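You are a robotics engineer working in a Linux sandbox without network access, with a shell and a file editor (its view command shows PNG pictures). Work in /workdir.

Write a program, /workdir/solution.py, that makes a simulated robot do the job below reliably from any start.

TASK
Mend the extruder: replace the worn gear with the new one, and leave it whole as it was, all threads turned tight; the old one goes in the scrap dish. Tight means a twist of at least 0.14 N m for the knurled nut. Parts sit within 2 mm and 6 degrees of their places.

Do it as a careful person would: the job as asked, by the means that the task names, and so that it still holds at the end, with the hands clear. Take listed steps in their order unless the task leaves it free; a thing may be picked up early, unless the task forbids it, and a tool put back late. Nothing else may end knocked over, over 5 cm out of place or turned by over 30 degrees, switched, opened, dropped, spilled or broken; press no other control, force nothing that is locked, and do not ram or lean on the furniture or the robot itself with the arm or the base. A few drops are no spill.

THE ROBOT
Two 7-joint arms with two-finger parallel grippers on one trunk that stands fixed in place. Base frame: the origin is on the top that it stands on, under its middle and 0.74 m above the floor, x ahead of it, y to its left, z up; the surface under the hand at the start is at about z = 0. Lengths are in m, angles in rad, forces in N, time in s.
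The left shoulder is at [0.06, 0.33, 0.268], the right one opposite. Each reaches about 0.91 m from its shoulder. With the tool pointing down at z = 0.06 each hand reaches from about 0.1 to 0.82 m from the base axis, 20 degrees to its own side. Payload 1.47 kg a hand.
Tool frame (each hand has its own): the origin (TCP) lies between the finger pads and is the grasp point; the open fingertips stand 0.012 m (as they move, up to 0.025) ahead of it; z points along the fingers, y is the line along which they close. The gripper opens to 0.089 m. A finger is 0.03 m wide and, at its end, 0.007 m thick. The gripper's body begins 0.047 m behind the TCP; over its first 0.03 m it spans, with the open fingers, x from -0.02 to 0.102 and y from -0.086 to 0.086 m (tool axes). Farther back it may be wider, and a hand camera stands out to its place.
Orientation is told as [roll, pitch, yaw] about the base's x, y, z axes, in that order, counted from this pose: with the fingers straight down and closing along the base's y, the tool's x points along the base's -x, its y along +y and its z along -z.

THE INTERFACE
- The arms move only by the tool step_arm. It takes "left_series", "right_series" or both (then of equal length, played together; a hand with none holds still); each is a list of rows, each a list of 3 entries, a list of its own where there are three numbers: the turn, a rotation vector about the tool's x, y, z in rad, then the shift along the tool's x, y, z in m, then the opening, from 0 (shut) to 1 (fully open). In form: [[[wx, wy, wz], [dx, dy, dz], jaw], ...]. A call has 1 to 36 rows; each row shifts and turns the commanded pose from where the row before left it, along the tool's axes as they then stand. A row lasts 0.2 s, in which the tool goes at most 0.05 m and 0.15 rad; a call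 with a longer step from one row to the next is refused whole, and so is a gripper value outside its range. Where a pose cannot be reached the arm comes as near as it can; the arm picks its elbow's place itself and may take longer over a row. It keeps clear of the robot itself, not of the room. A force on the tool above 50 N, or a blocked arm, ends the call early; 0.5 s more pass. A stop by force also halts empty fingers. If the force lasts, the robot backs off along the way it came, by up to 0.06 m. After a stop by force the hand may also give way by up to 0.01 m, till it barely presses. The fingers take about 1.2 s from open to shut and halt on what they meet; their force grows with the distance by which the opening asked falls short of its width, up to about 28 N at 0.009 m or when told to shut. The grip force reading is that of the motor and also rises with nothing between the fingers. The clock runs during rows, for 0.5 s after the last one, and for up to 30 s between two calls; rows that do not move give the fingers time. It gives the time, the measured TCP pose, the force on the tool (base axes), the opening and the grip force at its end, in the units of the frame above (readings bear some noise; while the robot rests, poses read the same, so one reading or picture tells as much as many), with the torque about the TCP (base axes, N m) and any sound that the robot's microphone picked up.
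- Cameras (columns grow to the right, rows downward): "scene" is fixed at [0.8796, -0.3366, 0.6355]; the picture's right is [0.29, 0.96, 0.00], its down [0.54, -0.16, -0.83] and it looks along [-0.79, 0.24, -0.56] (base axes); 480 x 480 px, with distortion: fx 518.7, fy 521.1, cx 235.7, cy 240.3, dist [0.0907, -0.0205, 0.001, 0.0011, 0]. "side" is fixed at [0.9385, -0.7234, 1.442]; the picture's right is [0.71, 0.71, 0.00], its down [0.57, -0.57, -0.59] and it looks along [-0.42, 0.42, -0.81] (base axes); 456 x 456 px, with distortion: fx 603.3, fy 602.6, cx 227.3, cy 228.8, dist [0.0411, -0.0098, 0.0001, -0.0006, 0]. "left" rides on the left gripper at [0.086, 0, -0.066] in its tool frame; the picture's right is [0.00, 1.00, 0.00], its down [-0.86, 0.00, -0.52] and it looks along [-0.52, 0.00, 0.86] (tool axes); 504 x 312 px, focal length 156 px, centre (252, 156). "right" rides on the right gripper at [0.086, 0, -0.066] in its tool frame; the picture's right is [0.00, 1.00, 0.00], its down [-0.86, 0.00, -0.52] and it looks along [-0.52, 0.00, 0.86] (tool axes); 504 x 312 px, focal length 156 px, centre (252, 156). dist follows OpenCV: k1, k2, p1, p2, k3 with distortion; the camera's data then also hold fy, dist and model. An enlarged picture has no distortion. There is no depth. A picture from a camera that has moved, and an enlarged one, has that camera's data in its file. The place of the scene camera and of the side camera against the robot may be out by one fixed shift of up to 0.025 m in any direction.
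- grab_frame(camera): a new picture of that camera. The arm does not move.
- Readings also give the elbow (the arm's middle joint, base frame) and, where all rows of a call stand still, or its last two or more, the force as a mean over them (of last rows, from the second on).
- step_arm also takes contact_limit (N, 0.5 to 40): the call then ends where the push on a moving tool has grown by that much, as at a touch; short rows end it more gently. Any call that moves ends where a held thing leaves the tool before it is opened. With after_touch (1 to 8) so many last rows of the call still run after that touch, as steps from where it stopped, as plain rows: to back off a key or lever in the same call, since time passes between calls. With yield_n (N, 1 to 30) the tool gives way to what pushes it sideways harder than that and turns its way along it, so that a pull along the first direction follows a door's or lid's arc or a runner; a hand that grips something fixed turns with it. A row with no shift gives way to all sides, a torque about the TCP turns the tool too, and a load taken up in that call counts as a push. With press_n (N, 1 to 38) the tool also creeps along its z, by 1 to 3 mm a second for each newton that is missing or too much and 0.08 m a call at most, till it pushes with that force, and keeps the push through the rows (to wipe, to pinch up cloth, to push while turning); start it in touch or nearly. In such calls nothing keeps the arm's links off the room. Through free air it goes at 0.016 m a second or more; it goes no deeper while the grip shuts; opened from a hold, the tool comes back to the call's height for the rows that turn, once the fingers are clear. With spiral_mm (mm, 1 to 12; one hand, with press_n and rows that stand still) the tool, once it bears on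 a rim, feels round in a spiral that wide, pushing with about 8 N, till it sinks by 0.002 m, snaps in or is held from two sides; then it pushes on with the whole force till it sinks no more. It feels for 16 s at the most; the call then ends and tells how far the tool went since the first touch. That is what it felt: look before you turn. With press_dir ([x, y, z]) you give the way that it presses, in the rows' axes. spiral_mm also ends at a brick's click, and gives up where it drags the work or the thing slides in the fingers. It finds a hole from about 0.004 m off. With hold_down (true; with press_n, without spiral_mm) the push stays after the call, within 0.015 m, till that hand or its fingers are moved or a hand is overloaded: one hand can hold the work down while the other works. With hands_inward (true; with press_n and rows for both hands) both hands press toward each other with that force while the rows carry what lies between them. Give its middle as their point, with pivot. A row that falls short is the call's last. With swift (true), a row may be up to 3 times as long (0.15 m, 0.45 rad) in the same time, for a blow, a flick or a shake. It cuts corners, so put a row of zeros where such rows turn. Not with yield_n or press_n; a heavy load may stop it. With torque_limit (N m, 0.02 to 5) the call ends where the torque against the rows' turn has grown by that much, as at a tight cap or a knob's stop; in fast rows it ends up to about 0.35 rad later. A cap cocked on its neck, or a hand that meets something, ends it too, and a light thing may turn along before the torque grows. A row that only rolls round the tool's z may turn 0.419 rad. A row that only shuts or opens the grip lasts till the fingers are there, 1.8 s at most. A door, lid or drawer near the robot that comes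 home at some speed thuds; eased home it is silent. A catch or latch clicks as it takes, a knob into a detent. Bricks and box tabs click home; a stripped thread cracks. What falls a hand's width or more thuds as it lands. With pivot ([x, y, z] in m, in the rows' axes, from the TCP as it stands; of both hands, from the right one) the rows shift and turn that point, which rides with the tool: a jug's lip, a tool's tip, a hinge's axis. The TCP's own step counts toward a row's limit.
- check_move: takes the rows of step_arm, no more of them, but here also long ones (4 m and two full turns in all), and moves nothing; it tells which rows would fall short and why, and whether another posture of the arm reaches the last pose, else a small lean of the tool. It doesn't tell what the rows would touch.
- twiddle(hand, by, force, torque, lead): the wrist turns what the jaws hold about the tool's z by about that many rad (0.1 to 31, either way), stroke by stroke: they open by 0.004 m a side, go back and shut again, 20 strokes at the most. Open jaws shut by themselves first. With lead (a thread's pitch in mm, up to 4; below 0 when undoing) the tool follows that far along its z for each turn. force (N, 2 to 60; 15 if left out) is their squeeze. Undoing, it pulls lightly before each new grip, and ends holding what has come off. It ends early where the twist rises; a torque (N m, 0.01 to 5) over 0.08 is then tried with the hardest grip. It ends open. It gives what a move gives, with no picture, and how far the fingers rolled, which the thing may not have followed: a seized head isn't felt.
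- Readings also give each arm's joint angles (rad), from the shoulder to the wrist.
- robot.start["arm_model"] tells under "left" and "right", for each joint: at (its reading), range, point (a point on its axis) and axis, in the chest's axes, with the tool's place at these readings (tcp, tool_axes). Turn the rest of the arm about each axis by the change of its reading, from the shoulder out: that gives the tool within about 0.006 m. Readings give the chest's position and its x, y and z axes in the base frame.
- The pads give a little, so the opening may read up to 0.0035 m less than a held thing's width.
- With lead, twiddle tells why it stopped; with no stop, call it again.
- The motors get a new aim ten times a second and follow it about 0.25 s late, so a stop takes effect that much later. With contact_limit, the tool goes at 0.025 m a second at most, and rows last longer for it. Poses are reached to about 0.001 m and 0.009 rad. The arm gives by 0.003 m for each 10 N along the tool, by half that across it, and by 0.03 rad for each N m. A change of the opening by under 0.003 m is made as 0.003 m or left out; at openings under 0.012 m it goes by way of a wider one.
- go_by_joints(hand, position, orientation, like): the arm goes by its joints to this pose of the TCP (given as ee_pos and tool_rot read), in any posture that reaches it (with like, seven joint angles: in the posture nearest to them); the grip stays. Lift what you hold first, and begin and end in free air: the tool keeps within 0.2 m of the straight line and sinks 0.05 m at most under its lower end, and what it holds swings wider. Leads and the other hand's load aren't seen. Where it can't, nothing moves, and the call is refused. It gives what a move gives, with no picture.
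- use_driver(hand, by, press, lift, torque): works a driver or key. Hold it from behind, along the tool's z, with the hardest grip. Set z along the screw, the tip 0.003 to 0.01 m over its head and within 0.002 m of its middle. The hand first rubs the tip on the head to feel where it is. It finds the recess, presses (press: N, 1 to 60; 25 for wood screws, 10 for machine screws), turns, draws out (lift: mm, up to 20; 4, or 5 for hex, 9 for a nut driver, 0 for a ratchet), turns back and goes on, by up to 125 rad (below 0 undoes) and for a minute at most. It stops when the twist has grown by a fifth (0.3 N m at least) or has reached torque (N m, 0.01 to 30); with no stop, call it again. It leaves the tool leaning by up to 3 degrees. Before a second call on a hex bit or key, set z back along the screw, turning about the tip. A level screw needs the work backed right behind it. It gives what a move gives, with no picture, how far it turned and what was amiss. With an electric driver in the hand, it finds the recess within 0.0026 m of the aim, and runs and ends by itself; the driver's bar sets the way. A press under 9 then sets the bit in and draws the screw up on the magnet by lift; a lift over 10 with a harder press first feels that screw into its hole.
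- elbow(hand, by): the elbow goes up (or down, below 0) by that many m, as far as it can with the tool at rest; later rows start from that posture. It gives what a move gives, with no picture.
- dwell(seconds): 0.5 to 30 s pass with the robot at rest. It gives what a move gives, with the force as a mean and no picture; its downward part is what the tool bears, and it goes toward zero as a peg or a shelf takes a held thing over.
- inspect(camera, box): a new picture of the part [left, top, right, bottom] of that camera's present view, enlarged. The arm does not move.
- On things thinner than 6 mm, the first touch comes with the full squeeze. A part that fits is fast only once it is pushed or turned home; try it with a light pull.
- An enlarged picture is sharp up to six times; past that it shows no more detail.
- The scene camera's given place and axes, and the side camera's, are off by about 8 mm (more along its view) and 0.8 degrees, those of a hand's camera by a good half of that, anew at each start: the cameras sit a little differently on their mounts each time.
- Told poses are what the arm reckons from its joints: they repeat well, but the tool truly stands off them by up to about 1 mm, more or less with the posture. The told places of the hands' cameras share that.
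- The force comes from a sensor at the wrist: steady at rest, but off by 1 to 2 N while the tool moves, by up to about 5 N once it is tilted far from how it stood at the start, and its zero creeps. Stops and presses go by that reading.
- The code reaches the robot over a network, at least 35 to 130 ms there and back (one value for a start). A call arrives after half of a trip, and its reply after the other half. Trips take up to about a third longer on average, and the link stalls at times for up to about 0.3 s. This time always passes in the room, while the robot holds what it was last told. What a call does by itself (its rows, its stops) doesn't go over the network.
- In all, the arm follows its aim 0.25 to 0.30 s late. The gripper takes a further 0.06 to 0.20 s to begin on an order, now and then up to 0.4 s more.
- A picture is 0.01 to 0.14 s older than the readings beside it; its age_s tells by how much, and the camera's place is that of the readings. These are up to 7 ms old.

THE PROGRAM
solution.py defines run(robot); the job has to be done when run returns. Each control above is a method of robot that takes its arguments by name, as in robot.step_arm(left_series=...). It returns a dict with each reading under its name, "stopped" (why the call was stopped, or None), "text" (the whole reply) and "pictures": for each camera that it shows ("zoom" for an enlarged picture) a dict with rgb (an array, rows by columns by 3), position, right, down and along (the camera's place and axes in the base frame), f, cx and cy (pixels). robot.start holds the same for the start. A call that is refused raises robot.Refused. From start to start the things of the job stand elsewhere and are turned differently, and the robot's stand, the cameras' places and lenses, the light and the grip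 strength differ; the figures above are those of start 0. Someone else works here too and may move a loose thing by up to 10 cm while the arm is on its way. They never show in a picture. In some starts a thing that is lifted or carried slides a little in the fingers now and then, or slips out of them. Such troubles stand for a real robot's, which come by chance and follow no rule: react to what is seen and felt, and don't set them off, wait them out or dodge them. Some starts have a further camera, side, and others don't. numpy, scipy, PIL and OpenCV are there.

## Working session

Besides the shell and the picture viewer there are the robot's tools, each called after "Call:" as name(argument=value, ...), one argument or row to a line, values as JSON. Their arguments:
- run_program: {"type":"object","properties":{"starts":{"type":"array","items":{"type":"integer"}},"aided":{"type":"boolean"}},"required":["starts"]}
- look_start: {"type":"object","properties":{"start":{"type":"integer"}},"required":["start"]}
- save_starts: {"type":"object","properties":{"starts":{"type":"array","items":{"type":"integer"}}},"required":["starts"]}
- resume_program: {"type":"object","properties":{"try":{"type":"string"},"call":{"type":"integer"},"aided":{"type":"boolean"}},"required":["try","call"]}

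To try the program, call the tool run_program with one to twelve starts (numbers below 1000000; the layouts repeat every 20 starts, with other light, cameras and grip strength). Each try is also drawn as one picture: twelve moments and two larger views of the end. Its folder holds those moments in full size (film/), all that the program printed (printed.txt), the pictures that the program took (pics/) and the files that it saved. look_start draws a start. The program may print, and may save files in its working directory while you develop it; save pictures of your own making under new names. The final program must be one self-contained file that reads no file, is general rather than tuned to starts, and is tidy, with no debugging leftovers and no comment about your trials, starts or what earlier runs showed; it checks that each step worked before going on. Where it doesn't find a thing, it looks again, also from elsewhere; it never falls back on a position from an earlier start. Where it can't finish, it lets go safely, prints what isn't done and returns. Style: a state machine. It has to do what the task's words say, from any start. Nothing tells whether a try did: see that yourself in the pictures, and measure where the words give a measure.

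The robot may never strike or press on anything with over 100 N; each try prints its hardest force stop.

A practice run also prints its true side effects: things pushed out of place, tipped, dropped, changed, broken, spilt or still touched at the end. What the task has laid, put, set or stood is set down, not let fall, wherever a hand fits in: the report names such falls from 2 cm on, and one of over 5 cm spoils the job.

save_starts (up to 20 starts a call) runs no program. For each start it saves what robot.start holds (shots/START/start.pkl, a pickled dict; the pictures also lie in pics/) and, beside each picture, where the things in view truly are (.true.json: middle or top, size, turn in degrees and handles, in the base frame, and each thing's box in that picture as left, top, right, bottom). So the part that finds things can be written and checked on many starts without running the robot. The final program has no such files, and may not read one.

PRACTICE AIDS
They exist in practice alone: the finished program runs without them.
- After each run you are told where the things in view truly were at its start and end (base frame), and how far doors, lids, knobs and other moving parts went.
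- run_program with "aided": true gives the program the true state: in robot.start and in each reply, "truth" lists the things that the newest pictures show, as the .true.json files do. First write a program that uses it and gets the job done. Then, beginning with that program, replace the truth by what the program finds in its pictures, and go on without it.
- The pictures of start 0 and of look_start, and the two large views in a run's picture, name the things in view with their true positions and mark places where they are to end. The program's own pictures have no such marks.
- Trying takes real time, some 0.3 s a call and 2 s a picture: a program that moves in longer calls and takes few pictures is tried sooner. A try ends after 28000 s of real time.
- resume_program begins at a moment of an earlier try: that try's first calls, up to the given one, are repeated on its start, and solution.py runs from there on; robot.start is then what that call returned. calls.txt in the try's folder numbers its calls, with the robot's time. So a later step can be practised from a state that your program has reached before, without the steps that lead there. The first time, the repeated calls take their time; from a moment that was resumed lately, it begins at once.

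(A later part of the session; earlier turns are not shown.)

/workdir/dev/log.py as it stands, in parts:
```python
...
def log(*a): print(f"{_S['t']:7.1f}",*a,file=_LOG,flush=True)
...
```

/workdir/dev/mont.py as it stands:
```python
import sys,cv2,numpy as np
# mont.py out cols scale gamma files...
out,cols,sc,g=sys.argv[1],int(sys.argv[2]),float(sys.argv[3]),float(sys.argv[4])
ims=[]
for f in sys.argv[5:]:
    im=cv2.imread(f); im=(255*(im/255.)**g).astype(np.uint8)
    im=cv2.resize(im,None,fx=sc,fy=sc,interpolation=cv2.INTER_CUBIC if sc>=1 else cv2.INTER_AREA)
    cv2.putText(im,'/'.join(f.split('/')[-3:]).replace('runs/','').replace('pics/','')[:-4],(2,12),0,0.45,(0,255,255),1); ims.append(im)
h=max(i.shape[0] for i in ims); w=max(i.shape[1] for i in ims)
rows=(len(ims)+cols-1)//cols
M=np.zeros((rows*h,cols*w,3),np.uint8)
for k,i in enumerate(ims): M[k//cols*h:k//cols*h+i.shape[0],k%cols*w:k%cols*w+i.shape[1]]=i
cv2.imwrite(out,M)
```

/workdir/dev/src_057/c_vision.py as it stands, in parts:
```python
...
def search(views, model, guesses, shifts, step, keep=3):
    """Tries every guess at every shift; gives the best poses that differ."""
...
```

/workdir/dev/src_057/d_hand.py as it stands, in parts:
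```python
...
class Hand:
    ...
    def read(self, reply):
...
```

View /workdir/runs/058_start106/film.png

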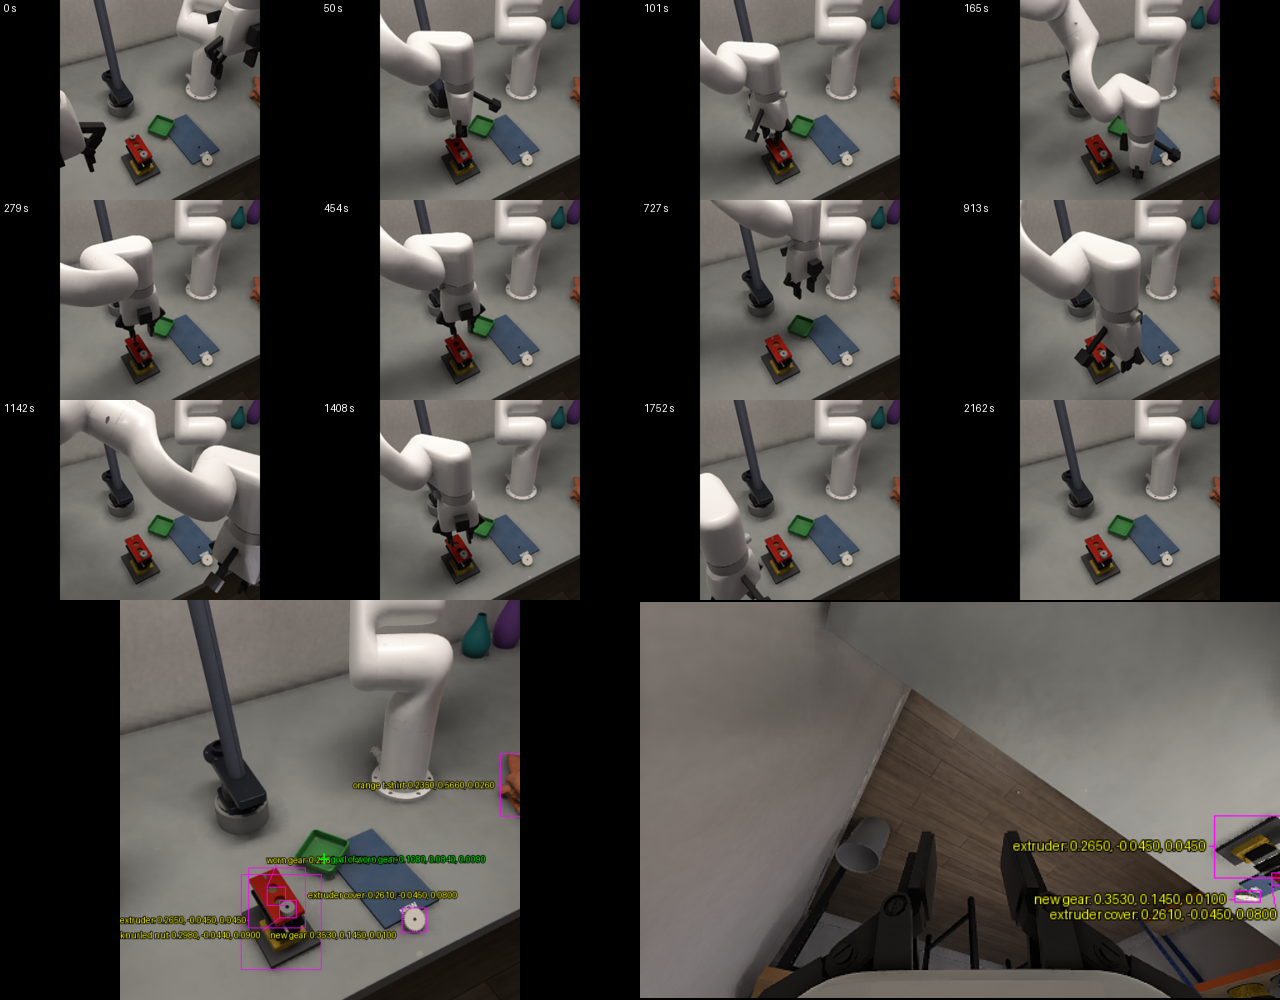

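```bash
cd /workdir; dev/sh 058_start98 470 800 | awk '/STATE start_nut/{p=1} p' | head -135
```

```text
 508.4 STATE start_nut 0
 509.5 . l [ 348.6 -209.7 144.5] y1.50 wr-0.58 F [-0.3 0. 0.9] w 0.0597 
 512.2 . l [ 260. -120. 145.3] y0.20 wr-1.76 F [-0.1 0. 0.8] w 0.0597 
 512.2 accept nut v101 True q0.96 [ 260.11 -119.83 11.05] yaw 101.8 tilt [-0.5 0.2]
 513.2 . l [ 260.1 -118.5 145.3] y0.21 wr-1.75 F [0. 0.1 1.2] w 0.0597 
 513.2 accept nut v102 True q0.96 [ 260.53 -119.92 10.52] yaw 101.9 tilt [-0.9 0.3]
 514.9 . l [ 260.1 -118.5 145.4] y0.21 wr-1.75 F [-0.2 -0.2 1.1] w 0.0334 
 515.7 . l [ 259.9 -120.3 144.4] y0.20 wr-1.75 F [-0.2 0.1 0.9] w 0.0334 
 520.2 . l [ 261.7 -119.9 50.5] y0.22 wr-1.72 F [-0.4 0. 0.8] w 0.0334 
 522.0 . l [ 260.7 -119.9 25.2] y0.21 wr-1.71 F [-0.3 0.1 1. ] w 0.0334 
 522.0 accept nut v103 True q1.00 [ 259.35 -119.64 11.43] yaw 101.9 tilt [-0.2 0.2]
 523.3 . l [ 258.1 -118.9 26.6] y0.20 wr-1.72 F [-0.3 0.1 0.9] w 0.0334 
 524.6 . l [ 258.8 -119.9 26.8] y0.20 wr-1.72 F [-0.2 0. 1.3] w 0.0213 
 526.7 . l [ 258.5 -119.1 46.8] y0.20 wr-1.73 F [-0.2 0.1 0.6] w 0.0213 
 526.7 grip nut v104 True q0.82 [ 0.71 0.25 -15.61] yaw 89.8 tilt [-0.5 -0.4] | at [ 259.33 -119.65 31.15]
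 528.4 . l [ 257.8 -119.5 145.2] y0.20 wr-1.76 F [0. 0. 0.5] w 0.0213 
 532.4 . l [ 336. -239.2 145.3] y2.43 wr0.36 F [-0.6 0.4 0.8] w 0.0213 
 536.1 . l [ 340. -262.9 145.5] y-1.96 wr2.14 F [0. 0. 0.9] w 0.0213 
 536.1 stud [ 345.86 -248.93 95.6 ] by cover [ 346.7 -248.14 95.6 ]
 536.1 grip nut v107 True q0.88 [ 0.54 0.29 -18.46] yaw 89.7 tilt [-0.5 -0. ] | at [ 339.88 -264.07 127.28]
 536.1 spot nut [ 0.26 -0.12 -0.0016]
 543.3 . l [ 259.3 -119.6 144.7] y0.13 wr-1.84 F [0.1 0.3 0.5] w 0.0213 
 547.1 . l [ 259.5 -120.4 65.3] y0.13 wr-1.83 F [-0.1 -0.2 0.5] w 0.0213 
 547.1 grip nut v108 True q0.90 [ 0.69 0.3 -19.76] yaw 89.7 tilt [-0.4 -0. ] | at [ 260.4 -120.69 45.41]
 550.7 . l [ 259.2 -120.1 30.9] y0.12 wr-1.83 F [ 0.1 -0.2 1.2] w 0.0213 r 14  FORCE 
 552.0 . l [ 259.2 -120.1 30.8] y0.12 wr-1.83 F [-0.2 0. 0.9] w 0.0334 
 553.8 . l [ 258.8 -119.2 71.4] y0.12 wr-1.83 F [0. 0.2 0.9] w 0.0334 
 553.8 accept nut v109 True q0.98 [ 260.23 -120.79 10.96] yaw 96.9 tilt [-0.3 0.2]
 553.8 TROUBLE start_nut Trouble('the nut did not lie well in the fingers')
 553.8 STATE recover 0
 555.1 . l [ 258.9 -119.5 71. ] y0.12 wr-1.83 F [0.1 0.2 0.9] w 0.0414 
 558.7 . l [ 259.3 -119.7 144.3] y0.12 wr-1.85 F [-0.1 0. 0.7] w 0.0414 
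 558.7 STATE start_nut 0
 559.6 . l [ 259.7 -120.5 145.4] y0.12 wr-1.85 F [-0.1 0.3 0.7] w 0.0414 
 559.6 accept nut v110 True q0.95 [ 260.65 -120.84 10.8 ] yaw 96.8 tilt [-0.3 0.4]
 560.7 . l [ 260.9 -120. 144.4] y0.12 wr-1.84 F [-0.1 0. 0.4] w 0.0414 
 560.7 accept nut v111 True q0.96 [ 260.59 -121.11 10.74] yaw 96.9 tilt [-0.5 0.4]
 562.0 . l [ 260.8 -120.3 144.7] y0.12 wr-1.84 F [-0.2 0.3 0.7] w 0.0334 
 562.8 . l [ 260. -120.8 144.6] y0.12 wr-1.84 F [-0.1 0.4 0.8] w 0.0334 
 567.3 . l [ 260.3 -121.1 51.2] y0.12 wr-1.82 F [-0.4 0. 1. ] w 0.0334 
 569.1 . l [ 260.7 -121. 25.7] y0.12 wr-1.82 F [0. 0.1 0.9] w 0.0334 
 569.1 accept nut v112 True q1.00 [ 259.6 -120.4 11.24] yaw 96.8 tilt [-0.2 0.2]
 570.3 . l [ 259.9 -119.8 26.9] y0.12 wr-1.82 F [-0.1 0.1 0.8] w 0.0334 
 571.5 . l [ 260. -119.5 26.8] y0.12 wr-1.81 F [-0.1 0.1 1.1] w 0.0213 
 573.6 . l [ 259.7 -119.3 46.8] y0.12 wr-1.82 F [-0.3 0.3 0.5] w 0.0213 
 573.6 grip nut v113 True q0.86 [ -0.62 0.26 -15.48] yaw 90.1 tilt [-0. -0.4] | at [ 259.29 -119.8 31.25]
 575.0 . l [ 259.1 -119.5 145.4] y0.12 wr-1.84 F [0.1 0.1 0.9] w 0.0167 
 575.5 . l [ 260. -120.4 145.5] y0.14 wr-1.83 F [0. 0.2 0.8] w 0.0 r 1  the held thing left the tool ['heard: thud']
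 575.5 TROUBLE start_nut Trouble the held thing left the tool; the commanded pose is now the measured one')
 575.5 STATE recover 0
 576.9 . l [ 260. -120.4 145.5] y0.14 wr-1.83 F [0. 0.4 0.8] w 0.0338 
 578.0 . l [ 260. -120.4 145.5] y0.14 wr-1.83 F [-0.1 0.2 0.8] w 0.0422 
 578.0 STATE start_nut 0
 578.9 . l [ 260. -120.4 145.5] y0.14 wr-1.83 F [-0.1 0.3 0.7] w 0.0422 
 578.9 detect NUT v114 q0.19 [ 251.23 -116.46 129.87] yaw 109.5 tilt [0.1 3.6]
 578.9 accept nut v114 False q0.19 [ 251.23 -116.46 129.87] yaw 109.5 tilt [0.1 3.6]
 578.9 HUNT nut [ 0.2594 -0.1201 0.125 ]
 584.0 . l [ 258.5 -119.2 199.8] y1.99 wr0.01 F [0. 0.2 0.6] w 0.0422 
 587.9 . l [ 330.8 -200.1 144.4] y-2.24 wr1.93 F [-0.3 0.3 0.9] w 0.0422 
 591.7 . l [ 331. -199.7 144. ] y2.04 wr0.06 F [0. 0.1 0.8] w 0.0422 
 595.5 . l [ 331.2 -200. 145.4] y0.04 wr-1.83 F [-0.3 0.3 1. ] w 0.0422 
 595.5 accept nut v117 False q0.41 [ 337.37 -197.13 18.63] yaw 28.3 tilt [ -1.1 -51.6]
 608.7 . l [173.2 -98.5 199.6] y1.83 wr-0.02 F [0.2 0. 0.8] w 0.0422 
 611.4 . l [ 296.2 -222.9 201.7] y1.97 wr0.10 F [-0.2 0. 0.6] w 0.0422 
 611.4 detect NUT v121 q0.38 [ 350.11 -216.19 62.34] yaw 4.8 tilt [-14.8 -45.9]
 611.4 detect NUT v122 q0.45 [ 352.75 -182.7 55.99] yaw 10.6 tilt [-1.2 4.3]
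 611.4 accept nut v122 False q0.45 [ 352.75 -182.7 55.99] yaw 10.6 tilt [-1.2 4.3]
 611.4 detect NUT v123 q0.44 [ 284.75 -326.15 17.37] yaw -27.1 tilt [ 3.1 -56.6]
 611.4 detect NUT v124 q0.42 [ 330.49 -246.37 21.3 ] yaw 6.7 tilt [19.8 28.3]
 611.4 accept nut v124 False q0.42 [ 330.49 -246.37 21.3 ] yaw 6.7 tilt [19.8 28.3]
 611.4 detect NUT v125 q0.42 [ 345.62 -249.15 84.33] yaw -0.3 tilt [ 0.2 -13.8]
 611.4 accept nut v125 False q0.42 [ 345.62 -249.15 84.33] yaw -0.3 tilt [ 0.2 -13.8]
 624.0 . l [ 352.7 -182.4 143.2] y-2.19 wr1.99 F [-0.2 0.2 0.8] w 0.0422 
 627.8 . l [ 352.2 -182.8 145.7] y2.08 wr0.11 F [-0.3 0.4 0.8] w 0.0422 
 631.6 . l [ 352. -182.7 145.2] y0.09 wr-1.77 F [-0.3 0.4 1. ] w 0.0422 
 631.6 accept nut v127 False q0.37 [ 342.04 -186.78 59.89] yaw 11.2 tilt [16.8 -4.6]
 642.8 . l [ 318.4 -298.1 144.5] y-0.04 wr-1.80 F [-0.2 0.2 0.6] w 0.0422 
 646.6 . l [ 317.9 -297.9 145.2] y1.96 wr0.09 F [-0.2 0.3 0.8] w 0.0422 
 650.4 . l [ 318.8 -297.3 144.8] y-2.32 wr1.97 F [-0.3 0.2 0.6] w 0.0422 
 650.4 accept nut v130 True q0.68 [ 279.83 -316.04 9.69] yaw -129.9 tilt [-4.7 57.1]
 662.7 . l [ 318.2 -298.1 144.7] y-2.32 wr1.97 F [-0.3 0.4 0.7] w 0.0 
 668.7 . l [ 277.8 -322.5 145.1] y0.52 wr-1.32 F [0.1 0.1 1. ] w 0.0 
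 672.5 . l [ 277.7 -321.8 66.8] y0.52 wr-1.33 F [-0.2 0. 0.9] w 0.0 
 675.5 . l [ 277.7 -322.1 48.8] y0.52 wr-1.34 F [-0.1 0.3 1.4] w 0.0 r 11  FORCE 
 678.9 . l [ 318.2 -320.5 38.5] y0.52 wr-1.41 F [-0.4 0. 0.8] w 0.0 
 681.1 . l [ 317.7 -321.4 69.5] y0.52 wr-1.40 F [-0.1 0. 0.6] w 0.0 
 681.1 TROUBLE start_nut Trouble('the nut lay hemmed in')
 681.1 STATE recover 0
 682.4 . l [ 317.8 -321.4 69.4] y0.52 wr-1.40 F [-0.2 0. 0.8] w 0.008 
 686.2 . l [ 318.2 -321.4 144.9] y0.52 wr-1.39 F [-0.2 0.2 0.4] w 0.008 
 686.2 STATE start_nut 0
 688.2 . l [ 317. -290.6 144.7] y-0.03 wr-1.77 F [-0.2 0.4 0.7] w 0.008 
 692.1 . l [ 316.1 -289.5 144.8] y1.96 wr0.10 F [-0.3 0.3 0.6] w 0.008 
 695.9 . l [ 316.5 -290.4 144.9] y-2.32 wr1.98 F [-0.4 0.3 0.9] w 0.008 
 695.9 accept nut v133 False q0.18 [ 307.38 -308.69 20.79] yaw -59.6 tilt [ 18.9 -13. ]
 695.9 HUNT nut [ 0.3202 -0.321 0.0098]
 710.3 . l [ 316.1 -290. 199.4] y1.96 wr0.09 F [-0.4 0.4 0.3] w 0.008 
 710.3 detect NUT v136 q0.37 [ 291.05 -332.87 57.14] yaw -6.5 tilt [-35.6 2.3]
 710.3 detect NUT v137 q0.61 [ 282.5 -316.35 15.09] yaw 78.1 tilt [-3.5 57.1]
 710.3 detect NUT v138 q0.44 [ 347.27 -255.19 63.06] yaw -0.5 tilt [-2. 1.]
 710.3 accept nut v138 False q0.44 [ 347.27 -255.19 63.06] yaw -0.5 tilt [-2. 1.]
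 710.3 detect NUT v139 q0.34 [ 301.63 -333.09 81.26] yaw 8.7 tilt [53.2 9.8]
 710.3 detect NUT v140 q0.45 [ 352.94 -272.54 88.51] yaw -37.3 tilt [ 0.7 57.3]
 722.2 . l [ 317.3 -298.6 145.3] y-2.32 wr1.98 F [-0.5 0.4 0.6] w 0.008 
 726.0 . l [ 318.4 -297.8 145.1] y1.96 wr0.10 F [-0.3 0.5 0.7] w 0.008 
 729.8 . l [ 317.8 -299. 145.5] y-0.04 wr-1.80 F [-0.2 0.2 0.5] w 0.008 
 729.8 accept nut v142 True q0.64 [ 279.33 -316.3 9.74] yaw 97.1 tilt [-5.1 57.1]
 741.1 . l [ 317.4 -299.1 145.3] y-0.04 wr-1.79 F [-0.2 0.5 0.6] w 0.0338 
 743.8 . l [ 293.3 -320.2 144.5] y1.03 wr-0.79 F [-0.3 0.3 0.7] w 0.0338 
 744.7 . l [ 291.4 -320.9 144.1] y1.03 wr-0.79 F [-0.4 0.3 0.5] w 0.0338 
 745.5 . l [ 291.2 -318.9 143.8] y1.08 wr-0.74 F [-0.4 0.3 0.4] w 0.0338 
 746.4 . l [ 289.8 -318.3 144. ] y1.10 wr-0.73 F [-0.6 0.5 0.5] w 0.0338 
 746.4 TROUBLE start_nut Trouble('the hand cannot reach the place')
 746.4 STATE recover 0
 747.7 . l [ 289.8 -318.3 143.7] y1.10 wr-0.73 F [-0.3 0.6 0.4] w 0.0422 
 748.5 . l [ 289.9 -318.2 144.7] y1.10 wr-0.73 F [-0.3 0.5 0.3] w 0.0422 
 748.5 STATE start_nut 0
 751.3 . l [ 318.3 -299.4 145.7] y-0.04 wr-1.82 F [-0.5 0.4 1.1] w 0.0422 
 755.2 . l [ 317.9 -299.5 145.2] y1.96 wr0.07 F [-0.6 0.5 0.6] w 0.0422 
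 759.0 . l [ 318.1 -299.9 145.4] y-2.32 wr1.96 F [-0.5 0.6 0.3] w 0.0422 
 759.0 accept nut v145 True q0.68 [ 279.49 -316.02 9.44] yaw -105.6 tilt [-5.5 57. ]
 770.5 . l [ 318.2 -299.8 145.2] y-2.32 wr1.96 F [-0.5 0.5 0.4] w 0.0 
 776.6 . l [ 278.5 -321.6 144.2] y0.52 wr-1.34 F [-0.3 0.1 0.9] w 0.0 
 780.4 . l [ 277.5 -321.6 66.6] y0.53 wr-1.35 F [-0.2 0.1 0.9] w 0.0 
 783.2 . l [ 278.4 -322.6 48.8] y0.52 wr-1.35 F [-0.2 0.2 0.9] w 0.0 r 11  FORCE 
 786.7 . l [ 317.6 -322.3 36. ] y0.52 wr-1.42 F [-0.3 0.2 0.8] w 0.0 
 788.8 . l [ 318.2 -322.5 67.5] y0.53 wr-1.41 F [0. 0.4 0.5] w 0.0 
 788.8 TROUBLE start_nut Trouble('the nut lay hemmed in')
 788.8 STATE recover 0
 789.8 . l [ 317.9 -322.5 67. ] y0.53 wr-1.41 F [-0.1 0.1 0.5] w 0.008 
 793.7 . l [ 317.9 -322.5 145.9] y0.52 wr-1.40 F [-0.4 0.3 0.4] w 0.008 
 793.7 STATE start_nut 0
 795.7 . l [ 316.6 -290.5 144. ] y-0.04 wr-1.80 F [-0.3 0.5 0.4] w 0.008 
 799.6 . l [ 317.4 -291. 145.6] y1.97 wr0.09 F [-0.1 0.5 0.4] w 0.008 
```

```bash
cd /workdir; cat > dev/falls.py <<'E'
import glob,re,numpy as np
rows=[]
for lf in sorted(glob.glob('/workdir/runs/0*_start*/log.txt')):
    run=lf.split('/')[-2]; L=open(lf).read().split('\n'); held=None
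    for i,l in enumerate(L):
        m=re.search(r'grip (nut|cover|worn gear|new gear) v',l)
        if m: held=m.group(1)
        m=re.search(r'\. [lr] \[\s*([-\d.]+)\s+([-\d.]+)\s+([-\d.]+)\s*\].*left the tool',l)
        if m:
            at=np.array(list(map(float,m.groups()))); st=[x for x in L[:i] if 'STATE' in x][-1].split()[2]
            name='nut' if 'nut' in st else 'cover' if 'cover' in st else 'worn gear' if 'scrap' in st else 'new gear' if 'gear' in st else held
            res=None
            for k in L[i:]:
                a=re.search(rf'accept {name} v\d+ True q([\d.]+) \[\s*([-\d.]+)\s+([-\d.]+)\s+([-\d.]+)\s*\] yaw \S+ tilt \[\s*([-\d.]+)\s+([-\d.]+)',k)
                if a: res=np.array(list(map(float,a.groups()))); break
            rows.append((name,at[2],run,st,None if res is None else (round(np.hypot(*(res[1:3]-at[:2]))),round(res[3]),round(np.hypot(*res[4:6])))))
for n in ('nut','new gear','worn gear'):
    print(n)
    for r in sorted((r for r in rows if r[0]==n),key=lambda r:r[1]): print('  ',*r[1:])
print(len([r for r in rows if r[0]=='cover']))
E
python3 dev/falls.py; grep -l 'has been moved' runs/*/printed.txt
```

```text
runs/025_start4/printed.txtTraceback (most recent call last):
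  File "/workdir/dev/falls.py", line 10, in <module>
    at=np.array(list(map(float,m.groups()))); st=[x for x in L[:i] if 'STATE' in x][-1].split()[2]
                                                 ~~~~~~~~~~~~~~~~~~~~~~~~~~~~~~~~~~^^^^
IndexError: list index out of range
```

```bash
cd /workdir; sed -i "s/st=\[x for x in L\[:i\] if 'STATE' in x\]\[-1\].split()\[2\]/st=(['0 S nut']+[x for x in L[:i] if 'STATE' in x])[-1].split()[2]/" dev/falls.py; python3 dev/falls.py; cat runs/025_start4/printed.txt | head
```

```text
nut
   37.5 048_start55 park_nut (0, 13, 0)
   46.0 047_start53 start_nut (10, -2, 0)
   78.2 053_start81 park_nut (1, 12, 1)
   97.9 058_start95 park_nut (1, 10, 1)
   112.0 053_start80 start_nut (182, 18, 1)
   127.9 048_start58 park_nut (1, 14, 1)
   141.0 058_start93 undo_nut (1, 100, 1)
   142.0 028_start29 park_nut (109, 9, 0)
   142.4 048_start66 park_nut (2, 102, 0)
   143.6 043_start33 park_nut (18, 13, 1)
   143.9 043_start35 park_nut (12, 12, 1)
   144.4 027_start18 start_nut (11, 10, 0)
   144.5 039_start26 nut None
   144.6 033_start29 nut (17, -2, 0)
   144.6 058_start97 park_nut (17, 2, 0)
   144.8 038_start26 nut None
   144.8 058_start97 park_nut (84, 16, 1)
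   145.0 041_start24 nut None
   145.0 047_start53 start_nut (45, -2, 0)
   145.2 027_start12 start_nut (186, 10, 0)
   145.2 027_start14 park_nut (13, 13, 0)
   145.3 028_start29 park_nut None
   145.3 053_start90 park_nut (3, 12, 1)
   145.4 047_start48 park_nut (3, 13, 2)
   145.5 053_start80 start_nut (99, 0, 12)
   145.5 058_start98 start_nut (197, 10, 57)
   145.6 047_start53 start_nut (5, 11, 1)
   145.6 058_start106 park_nut (119, 47, 2)
new gear
worn gear
   145.8 058_start97 scrap_gear None
23
start_nut: the extruder has been moved
start_nut: the extruder has been moved
start_nut: the extruder has been moved
start_nut: the extruder has been moved
start_nut: the extruder has been moved
start_nut: the extruder has been moved
Not done: putting the nuts back, tightening the nuts, the last check
```

```bash
cd /workdir; dev/sh 058_start94 0 34 | grep -v ' \. [lr]' | head -34; echo; dev/tr 058_start96 12 | sed 's/ex[-0-9.]* //' | cut -c1-120; echo; dev/tr 058_start93 9 | sed 's/ex[-0-9.]* //'| cut -c1-120
```

```text
 0.0 STATE survey 0
 0.0 patch red v0 q0.77 [ 294.05 -161.57 83.7 ] yaw 117.6 tilt [0. 0.]
 0.0 patch red v0 q0.82 [ 290.73 -170.16 83.7 ] yaw 118.0 tilt [0. 0.]
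 0.0 patch red v0 q0.82 [ 278.45 -169.61 83.7 ] yaw 117.6 tilt [0. 0.]
 0.0 patch red v0 q0.73 [ 299.59 -162.27 83.7 ] yaw 118.4 tilt [0. 0.]
 0.0 patch green v0 q0.81 [375.31 61.89 25. ] yaw 153.3 tilt [0. 0.]
 0.0 patch green v0 q0.84 [368.87 51.41 25. ] yaw 64.4 tilt [0. 0.]
 0.0 patch green v0 q0.91 [361.96 53.49 25. ] yaw 153.5 tilt [0. 0.]
 0.0 patch green v0 q0.79 [374.69 59.46 25. ] yaw 65.1 tilt [0. 0.]
 0.0 patch blue v0 q0.93 [416.33 42.06 6. ] yaw 154.3 tilt [0. 0.]
 0.0 patch blue v0 q0.96 [409.82 34.47 6. ] yaw 154.0 tilt [0. 0.]
 0.0 patch blue v0 q0.97 [403.58 33.18 6. ] yaw 153.8 tilt [0. 0.]
 0.0 patch blue v0 q0.97 [414.93 38.89 6. ] yaw 155.0 tilt [0. 0.]
 3.6 STATE calibrate 0
 7.3 patch red v1 q0.81 [ 297.34 -173.31 83.7 ] yaw 117.3 tilt [0. 0.]
 7.3 patch red v2 q0.82 [ 297.48 -173.22 83.7 ] yaw 117.4 tilt [0. 0.]
 11.5 detect COVER v3 q0.82 [ 280.26 -168.25 92.49] yaw 117.8 tilt [ 1.6 -0.3]
 14.2 detect COVER v4 q0.82 [ 287.53 -173.48 95.1 ] yaw 117.4 tilt [0.5 0.2]
 16.2 detect COVER v5 q0.82 [ 287.48 -177.04 92.8 ] yaw 117.1 tilt [0.8 0.7]
 18.7 detect COVER v6 q0.71 [ 297.71 -174.23 92.24] yaw 117.2 tilt [ 0. -0.]
 20.5 detect COVER v7 q0.80 [ 298.09 -175.54 87.25] yaw 117.6 tilt [ 0.6 -0. ]
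 23.6 detect COVER v8 q0.78 [ 301.41 -163.11 93.2 ] yaw 118.1 tilt [-1.5 0.4]
 25.9 detect COVER v9 q0.81 [ 293.59 -161.61 95.29] yaw 117.4 tilt [-0.3 0. ]
 28.1 detect COVER v10 q0.68 [ 299.96 -158.05 89.27] yaw 118.4 tilt [-0.6 1. ]
 31.2 detect COVER v11 q0.83 [ 290.54 -157.22 92.56] yaw 117.0 tilt [-0.8 -0.9]
 31.2 calibrated [ 3.5 3.16 14.08] [ 0.0053 0.0025 -0.0069] [ 290.15 -167.28 81.12] yaw 117.8 tilt [0.2 0.1] misfit 3.23
 31.2 TROUBLE calibrate Trouble('the pictures of the cover do not agree')
 31.2 STATE recover 0
 32.3 STATE calibrate 0

 396.6 . l [238.9 -76.5 145.6] y1.55 wr-0.41 F [0.1 0. 0.1] w 0.0465 
 396.6 accept extruder v73 True q0.59 [ 233.24 -133.21 83.67] yaw 93.5 tilt [0. 0.]
 396.6 accept new gear v74 True q0.85 [ 233.3 -127.42 75.61] yaw -20.7 tilt [ 0.2 -1.3]
 396.6 STATE fit_cover 0 min elbow x 0.0071
 398.9 . l [ 334.3 -254.9 144.6] y2.07 wr0.22 F [ 0.1 0. -0.4] w 0.0465 
 398.9 accept cover v75 True q0.89 [ 335.08 -254.17 6.26] yaw 118.4 tilt [-0.2 -0.7]
 400.2 . l [ 334.6 -254.8 145. ] y2.07 wr0.22 F [ 0.1 0.2 -0.3] w 0.0604 
 401.0 . l [ 334.3 -254. 145.7] y2.07 wr0.23 F [-0.4 -0.2 0.1] w 0.0604 
 405.4 . l [ 335. -253.7 47.8] y2.06 wr0.24 F [ 0.2 0. -0.3] w 0.0604 
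 407.0 . l [ 334.9 -254.7 24.1] y2.06 wr0.25 F [ 0. 0. -0.1] w 0.0604 
 407.0 detect COVER v76 q0.13 [ 342.6 -254.61 6.04] yaw 118.1 tilt [-1.8 -2.5]
 407.0 accept cover v76 False q0.13 [ 342.6 -254.61 6.04] yaw 118.1 tilt [-1.8 -2.5]
 407.0 TROUBLE fit_cover Trouble('the cover does not stand between the fingers')
--
 415.0 accept cover v77 False q0.16 [ 347.29 -251.79 7.2 ] yaw 120.0 tilt [-0.6 -1.1]
 415.0 HUNT cover [ 0.3351 -0.2542 0.0063]
 416.5 . l [ 333.8 -253. 199. ] y2.01 wr0.15 F [ 0.1 0.2 -0.3] w 0.0683 
 416.5 detect COVER v79 q0.85 [ 381.4 -310.03 6.97] yaw 120.3 tilt [-0.2 -1.3]
 416.5 accept cover v79 True q0.85 [ 381.4 -310.03 6.97] yaw 120.3 tilt [-0.2 -1.3]
 420.9 . l [ 379.9 -307.9 144.3] y2.09 wr0.10 F [ 0.1 0.2 -0.1] w 0.0683 
 420.9 accept cover v80 True q0.85 [ 381.28 -310.12 6.92] yaw 120.1 tilt [-0.3 -0.2]
 423.0 . l [ 379.4 -308.3 144.5] y2.09 wr0.10 F [-0.1 0.2 0.3] w 0.0 
 424.0 . l [ 382.9 -313.1 145.5] y2.09 wr0.06 F [0.2 0.3 0. ] w 0.0 
 425.7 . l [ 381.5 -312.1 145. ] y2.09 wr0.06 F [0.2 0.1 0.3] w 0.0 
 426.5 . l [ 381.9 -311.9 144.7] y2.09 wr0.06 F [0. 0.1 0.1] w 0.0 
 427.3 . l [ 383. -313.2 145.6] y2.09 wr0.07 F [-0.1 0.3 0. ] w 0.0 
 427.3 TROUBLE fit_cover Trouble('the hand cannot reach the place')

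 240.2 . l [221.3 -98.7 115.1] y-2.45 wr1.95 F [0. 0.2 0. ] w 0.0304 
 242.8 . l [221.3 -99. 115.6] y0.69 wr-1.17 F [-0.2 0.4 -0.1] w 0.0304 
 242.8 accept nut v38 True q0.93 [220.27 -99.16 99.74] yaw 58.0 tilt [ 0. -0.1]
 244.0 . l [220.3 -98.3 114.2] y0.69 wr-1.17 F [ 0. 0. -0.5] w 0.0304 
 245.5 . l [220.8 -98.8 114.5] y0.69 wr-1.17 F [ 1.5 -2.1 0. ] w 0.0217 
 281.7 . l [221.2 -97.5 120.1] y-1.76 wr2.64 F [ 0. 0. -0.6] w 0.0211 it has come off its thread and is still held ['fin
 282.6 . l [221.2 -97.4 120. ] y-1.76 wr2.64 F [ 0. 0. -0.6] w 0.0211 
 284.6 . l [221. -97.9 141. ] y-1.76 wr2.62 F [-0.1 0.1 -0.5] w 0.0 r 7  the held thing left the tool 
 285.5 . l [220.8 -97.7 140. ] y-1.76 wr2.62 F [-0.1 -0.1 -0.4] w 0.0 
 285.5 TROUBLE undo_nut Trouble('the nut has slipped out')
--
 491.9 accept extruder v78 True q0.78 [ 244.66 -129.91 82.95] yaw 135.2 tilt [0. 0.]
 491.9 accept new gear v79 True q0.97 [ 240.3 -125.52 74.11] yaw -34.9 tilt [ 0.7 -0.7]
 491.9 STATE fit_cover 0 min elbow x 0.026
 494.8 . l [459.2 -15.3 145.2] y2.37 wr0.03 F [0.4 0. 0.6] w 0.0459 
 494.8 accept cover v80 True q1.00 [459.07 -15.79 6.58] yaw 135.7 tilt [ 0.4 -0.4]
 496.3 . l [459.3 -14.8 144.8] y2.37 wr0.03 F [ 0. -0.5 -0.1] w 0.0601 
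 497.2 . l [459.8 -16.6 144.7] y2.37 wr0.03 F [ 0.4 -0.3 -0.1] w 0.0601 
 501.7 . l [458.4 -15.6 48.9] y2.37 wr0.09 F [ 0.1 -0.3 0. ] w 0.0601 
 503.7 . l [459.5 -15.8 28.2] y2.37 wr0.11 F [ 0.4 -0.2 0.5] w 0.0605 r 6  FORCE 
 503.7 TROUBLE fit_cover Trouble('a finger met something beside the cover')
```

```bash
cd /workdir; dev/sh 058_start98 800 1300 | grep -E 'accept nut v[0-9]+ True|FORCE|TROUBLE' | cut -c1-110; grep -A14 'STATE scrap_gear' runs/058_start97/log.txt | sed 's/  */ /g; s/ min elbow.*//; s/stopped in row/r/; s/q3 [-0-9.]* //; s/Tz [-0-9.]* //; s/ex[-0-9.]* //; s/(.* hand)://' | cut -c1-130 | tail -32
```

```text
 836.4 accept nut v157 True q0.64 [ 278.18 -317.28 9.25] yaw -91.8 tilt [-1.6 57.3]
 852.1 TROUBLE start_nut Trouble('the hand cannot reach the place')
 864.3 accept nut v160 True q0.67 [ 279.64 -317.13 10.15] yaw 61.3 tilt [-5.7 57. ]
 889.0 . l [ 278.2 -323.6 48.9] y0.52 wr-1.37 F [-0.2 0.4 1.1] w 0.0 r 11  FORCE 
 894.5 TROUBLE start_nut Trouble('the nut lay hemmed in')
 959.9 accept nut v175 True q0.69 [ 290.73 -316.87 9.87] yaw 99.4 tilt [-5.5 57. ]
 976.1 TROUBLE start_nut Trouble('the hand cannot reach the place')
 988.5 accept nut v178 True q0.67 [ 290.68 -316.81 9.83] yaw 119.4 tilt [-5.8 57. ]
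 1008.3 . l [ 289.1 -323. 48.9] y0.52 wr-1.39 F [-0.1 0.1 1. ] w 0.0 r 12  FORCE 
 1013.8 TROUBLE start_nut Trouble('the nut lay hemmed in')
 1078.8 accept nut v193 True q0.73 [ 307.49 -316.33 10.37] yaw 142.1 tilt [-4.8 57.1]
 1095.0 TROUBLE start_nut Trouble('the hand cannot reach the place')
 1107.9 accept nut v196 True q0.70 [ 307.34 -316.59 9.77] yaw 95.3 tilt [-4.6 57.1]
 1129.2 . l [ 306.2 -324.1 48.7] y0.79 wr-1.17 F [-0.6 0. 1.4] w 0.0 r 12  FORCE 
 1134.7 TROUBLE start_nut Trouble('the nut lay hemmed in')
 1181.1 accept nut v207 True q0.73 [ 312.81 -316.79 9.3 ] yaw 104.8 tilt [-4.2 57.1]
 1197.2 TROUBLE start_nut Trouble('the hand cannot reach the place')
 1209.3 accept nut v210 True q0.72 [ 313.1 -316.75 9.65] yaw 103.4 tilt [-4.4 57.1]
 1232.8 . l [ 312.1 -323.7 48.7] y0.79 wr-1.28 F [-0.4 -0.4 1.7] w 0.0 r 12  FORCE 
 1236.7 TROUBLE start_nut Trouble('the nut lay hemmed in')
 1251.2 accept nut v213 True q0.69 [ 313.34 -316.99 9.88] yaw 59.6 tilt [-4.1 57.2]
 1267.8 TROUBLE start_nut Trouble('the hand cannot reach the place')
 409.5 STATE scrap_gear 0
 410.6 . l [435.1 -88.6 144.2] y2.20 wr-0.04 F [-0.3 -0.1 -1. ] w 0.0596 
 413.1 . l [270.6 -95.9 145.5] y0.84 wr-1.13 F [ 0.1 -0.1 -0.1] w 0.0596 
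 414.3 . l [ 235.2 -133.4 144.5] y0.87 wr-0.97 F [0. 0.3 0.1] w 0.0596 
 414.3 accept worn gear v66 True q0.82 [ 234.61 -134.27 77.63] yaw 8.8 tilt [-0.8 -0.4]
 415.6 . l [ 234.9 -133.9 144.5] y0.87 wr-0.96 F [ 0.2 0. -0.3] w 0.0463 
 416.4 . l [ 235.1 -134.1 145.3] y0.85 wr-0.99 F [ 0.1 -0.4 -0.2] w 0.0468 
 417.9 . l [ 234.1 -133.9 120.4] y0.85 wr-0.96 F [ 0.1 -0.2 -0.2] w 0.0463 
 419.5 . l [ 234.8 -134.6 95.2] y0.85 wr-0.94 F [ 0.1 -0.1 -0.3] w 0.0463 
 419.5 accept worn gear v67 True q0.78 [ 234.5 -133.53 76.58] yaw 8.7 tilt [-0.5 -0.3]
 420.4 . l [ 235.4 -133.6 95.3] y0.85 wr-0.94 F [ 0. 0. -0.3] w 0.0463 
 421.6 . l [ 235.7 -133.4 95.4] y0.85 wr-0.95 F [-0.1 -0.4 0.5] w 0.0344 
 423.6 . l [ 234.8 -133.2 114.9] y0.85 wr-0.97 F [ 0. 0. -0.6] w 0.0344 
 423.6 grip worn gear v68 True q0.59 [ 0.07 0.51 -19.19] yaw -40.2 tilt [-0.2 0.4] | at [ 233.68 -133.01 96.12]
 432.7 . l [ 235.3 -132.7 144.4] y0.85 wr-0.99 F [ 0. 0.1 -0.5] w 0.0344 
--
 454.7 STATE scrap_gear 0
 459.5 . l [308.7 60.6 159.9] y-1.67 wr2.19 F [ 0.1 -0.3 -0.2] w 0.054 
 459.5 patch green v72 q0.93 [298.33 129.4 25.75] yaw 57.8 tilt [0. 0.]
 459.5 patch green v73 q0.94 [298.37 129.56 25.75] yaw 147.8 tilt [0. 0.]
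 459.5 scrapped True v74 0.232
 459.5 STATE fit_gear 0
 459.5 HUNT new gear [0.3688 0.1596 0.006 ]
 463.3 . l [394.5 146.1 200.7] y2.64 wr0.02 F [ 0.1 -0.2 -0.1] w 0.054 
 463.3 detect GEAR v76 q0.89 [442.84 149.18 26.55] yaw 0.5 tilt [ 0.7 -1.1]
 463.3 accept new gear v76 True q0.89 [442.84 149.18 26.55] yaw 0.5 tilt [ 0.7 -1.1]
 465.8 . l [443.4 148.9 145. ] y2.63 wr-0.07 F [ 0.3 -0.5 0.2] w 0.054 
 465.8 accept new gear v77 True q0.87 [443.91 149.03 26.16] yaw 0.5 tilt [ 0.2 -0.4]
 467.1 . l [443.3 149.4 144.6] y2.63 wr-0.07 F [ 0. 0. -0.2] w 0.0461 
 467.9 . l [444.3 148.6 145.5] y2.62 wr-0.07 F [-0.1 -0.1 0.1] w 0.0461 
 471.5 . l [443.6 149.1 69.1] y2.63 wr-0.10 F [0. 0. 0.] w 0.0461 
```

```bash
cd /workdir; grep -h -E 'calibrated' runs/053_*/log.txt runs/058_*/log.txt | sed 's/  */ /g' | cut -c1-140; python3 dev/mont.py /tmp/m1.png 3 1 0.8 runs/058_start94/v/000[3-9].png runs/058_start94/v/001[01].png
```

```text
 40.5 calibrated [-2.62 -2.76 -6.1 ] [0. 0.0014 0.0037] [ 349.66 -212.56 82.91] yaw 85.7 tilt [-0.3 -0. ] misfit 1.76
 29.1 calibrated [-1.37 0.28 4.35] [-0.0065 0.0089 -0.0041] [206.61 30.55 83.4 ] yaw 28.9 tilt [ 0.1 -0.1] misfit 0.60
 29.4 calibrated [-2.29 5.95 -4.92] [-0.0011 0.0054 0.0018] [ 269.23 -150.75 83.19] yaw 109.7 tilt [ 0. -0.1] misfit 0.46
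 28.4 calibrated [-2.36 2.78 3.58] [0.001 0.0009 0.0065] [ 216.83 -113.39 83.15] yaw 52.1 tilt [-0.2 0.2] misfit 0.58
 30.9 calibrated [ 0.17 2.41 -1.53] [ 0.0025 0.0033 -0.0039] [ 278.29 -213.63 82.85] yaw 119.7 tilt [-0. -0.] misfit 0.54
 40.9 calibrated [2.23 1.18 5.22] [-0.0043 0.004 -0.0014] [ 380.27 -177.26 83.27] yaw 105.3 tilt [-0.2 0.1] misfit 0.55
 30.2 calibrated [ 3.05 -2.84 3.06] [-0.0012 -0.0074 0.0045] [359.55 -17.06 83.26] yaw 175.2 tilt [-0.1 -0.4] misfit 0.76
 28.6 calibrated [-1.32 -3.56 -1.87] [ 0.0052 0.0023 -0.0013] [ 264.55 -177.67 82.54] yaw 38.8 tilt [-0. 0.2] misfit 0.45
 31.9 calibrated [ -2.05 -2.23 -14.21] [ 0.0047 0.0088 -0.0013] [262.09 -46.21 83.33] yaw 1.3 tilt [ 0.1 -0.2] misfit 0.71
 33.3 calibrated [-4.15 4.66 3.04] [-0.0065 0.0062 -0.0042] [420.82 -76.53 82.76] yaw 111.0 tilt [0.1 0.3] misfit 0.40
 31.3 calibrated [ 2.73 -1.65 12.47] [-0.0005 0.0089 0.0022] [ 358.11 -177.28 82.13] yaw 61.0 tilt [-0. -0.] misfit 0.93
 33.4 calibrated [-6.33 -1.41 2.56] [-0.0001 0.0033 -0.0013] [ 402.04 -116.39 83.2 ] yaw 32.3 tilt [ 0.2 -0.1] misfit 0.53
 30.3 calibrated [ 1.6 0.29 -8.34] [ 0.0063 0.0034 -0.0045] [ 269.24 -150.66 83.18] yaw 110.0 tilt [-0.2 -0. ] misfit 0.55
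 32.1 calibrated [-5. -3.54 -4.42] [ 0.0015 -0.0039 0.0051] [262.38 -45.31 82.99] yaw 1.2 tilt [ 0.1 -0.1] misfit 0.62
 32.5 calibrated [-1.25 -3.69 3.24] [ 0.0058 0.0062 -0.0091] [ 343.77 -122.61 83.28] yaw 106.5 tilt [0.2 0.1] misfit 0.52
 29.9 calibrated [-7.13 -6.94 7.3 ] [-0.0089 0.006 -0.0102] [ 343.52 -140.42 81.73] yaw 8.8 tilt [0.1 0.1] misfit 0.85
 31.9 calibrated [-7.05 0.87 4.37] [ 0.0001 -0.0074 0.0056] [363.62 -42.14 83.83] yaw 91.5 tilt [-0.3 -0.2] misfit 0.46
 31.5 calibrated [-5.94 -6.06 -9.03] [-0.0067 0.0064 -0.0102] [ 243.1 -129.1 83.12] yaw 129.4 tilt [ 0.3 -0.1] misfit 0.38
 31.2 calibrated [ 3.5 3.16 14.08] [ 0.0053 0.0025 -0.0069] [ 290.15 -167.28 81.12] yaw 117.8 tilt [0.2 0.1] misfit 3.23
 60.0 calibrated [ 3.74 1.18 13.85] [-0.009 0.0031 -0.0236] [ 290.06 -167.45 82.15] yaw 118.7 tilt [0.1 0.1] misfit 0.87
 31.9 calibrated [-0.19 -3.38 7.3 ] [-0.0046 0.0073 -0.0059] [315.95 -22.16 82.72] yaw 125.7 tilt [0.1 0.1] misfit 0.70
 29.1 calibrated [ 2.61 -1.86 -4.37] [-0.016 -0.0092 0.0054] [ 236.42 -139.83 82.55] yaw 88.0 tilt [-0. -0.1] misfit 1.05
 29.7 calibrated [ 3.43 2.26 -7.43] [-0.0022 -0.0065 -0.0001] [ 230.77 -140.32 84.45] yaw 48.2 tilt [-0.2 0.3] misfit 1.05
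 30.8 calibrated [-0.44 -6.5 -5.5 ] [-0.0107 -0.009 0.0107] [ 349.14 -213.52 82.13] yaw 85.4 tilt [0. 0.1] misfit 0.82
 28.9 calibrated [-5.1 8.38 3.96] [0.0061 0.0028 0.0037] [207.67 30.02 83.68] yaw 28.8 tilt [ 0. -0.1] misfit 0.26
```

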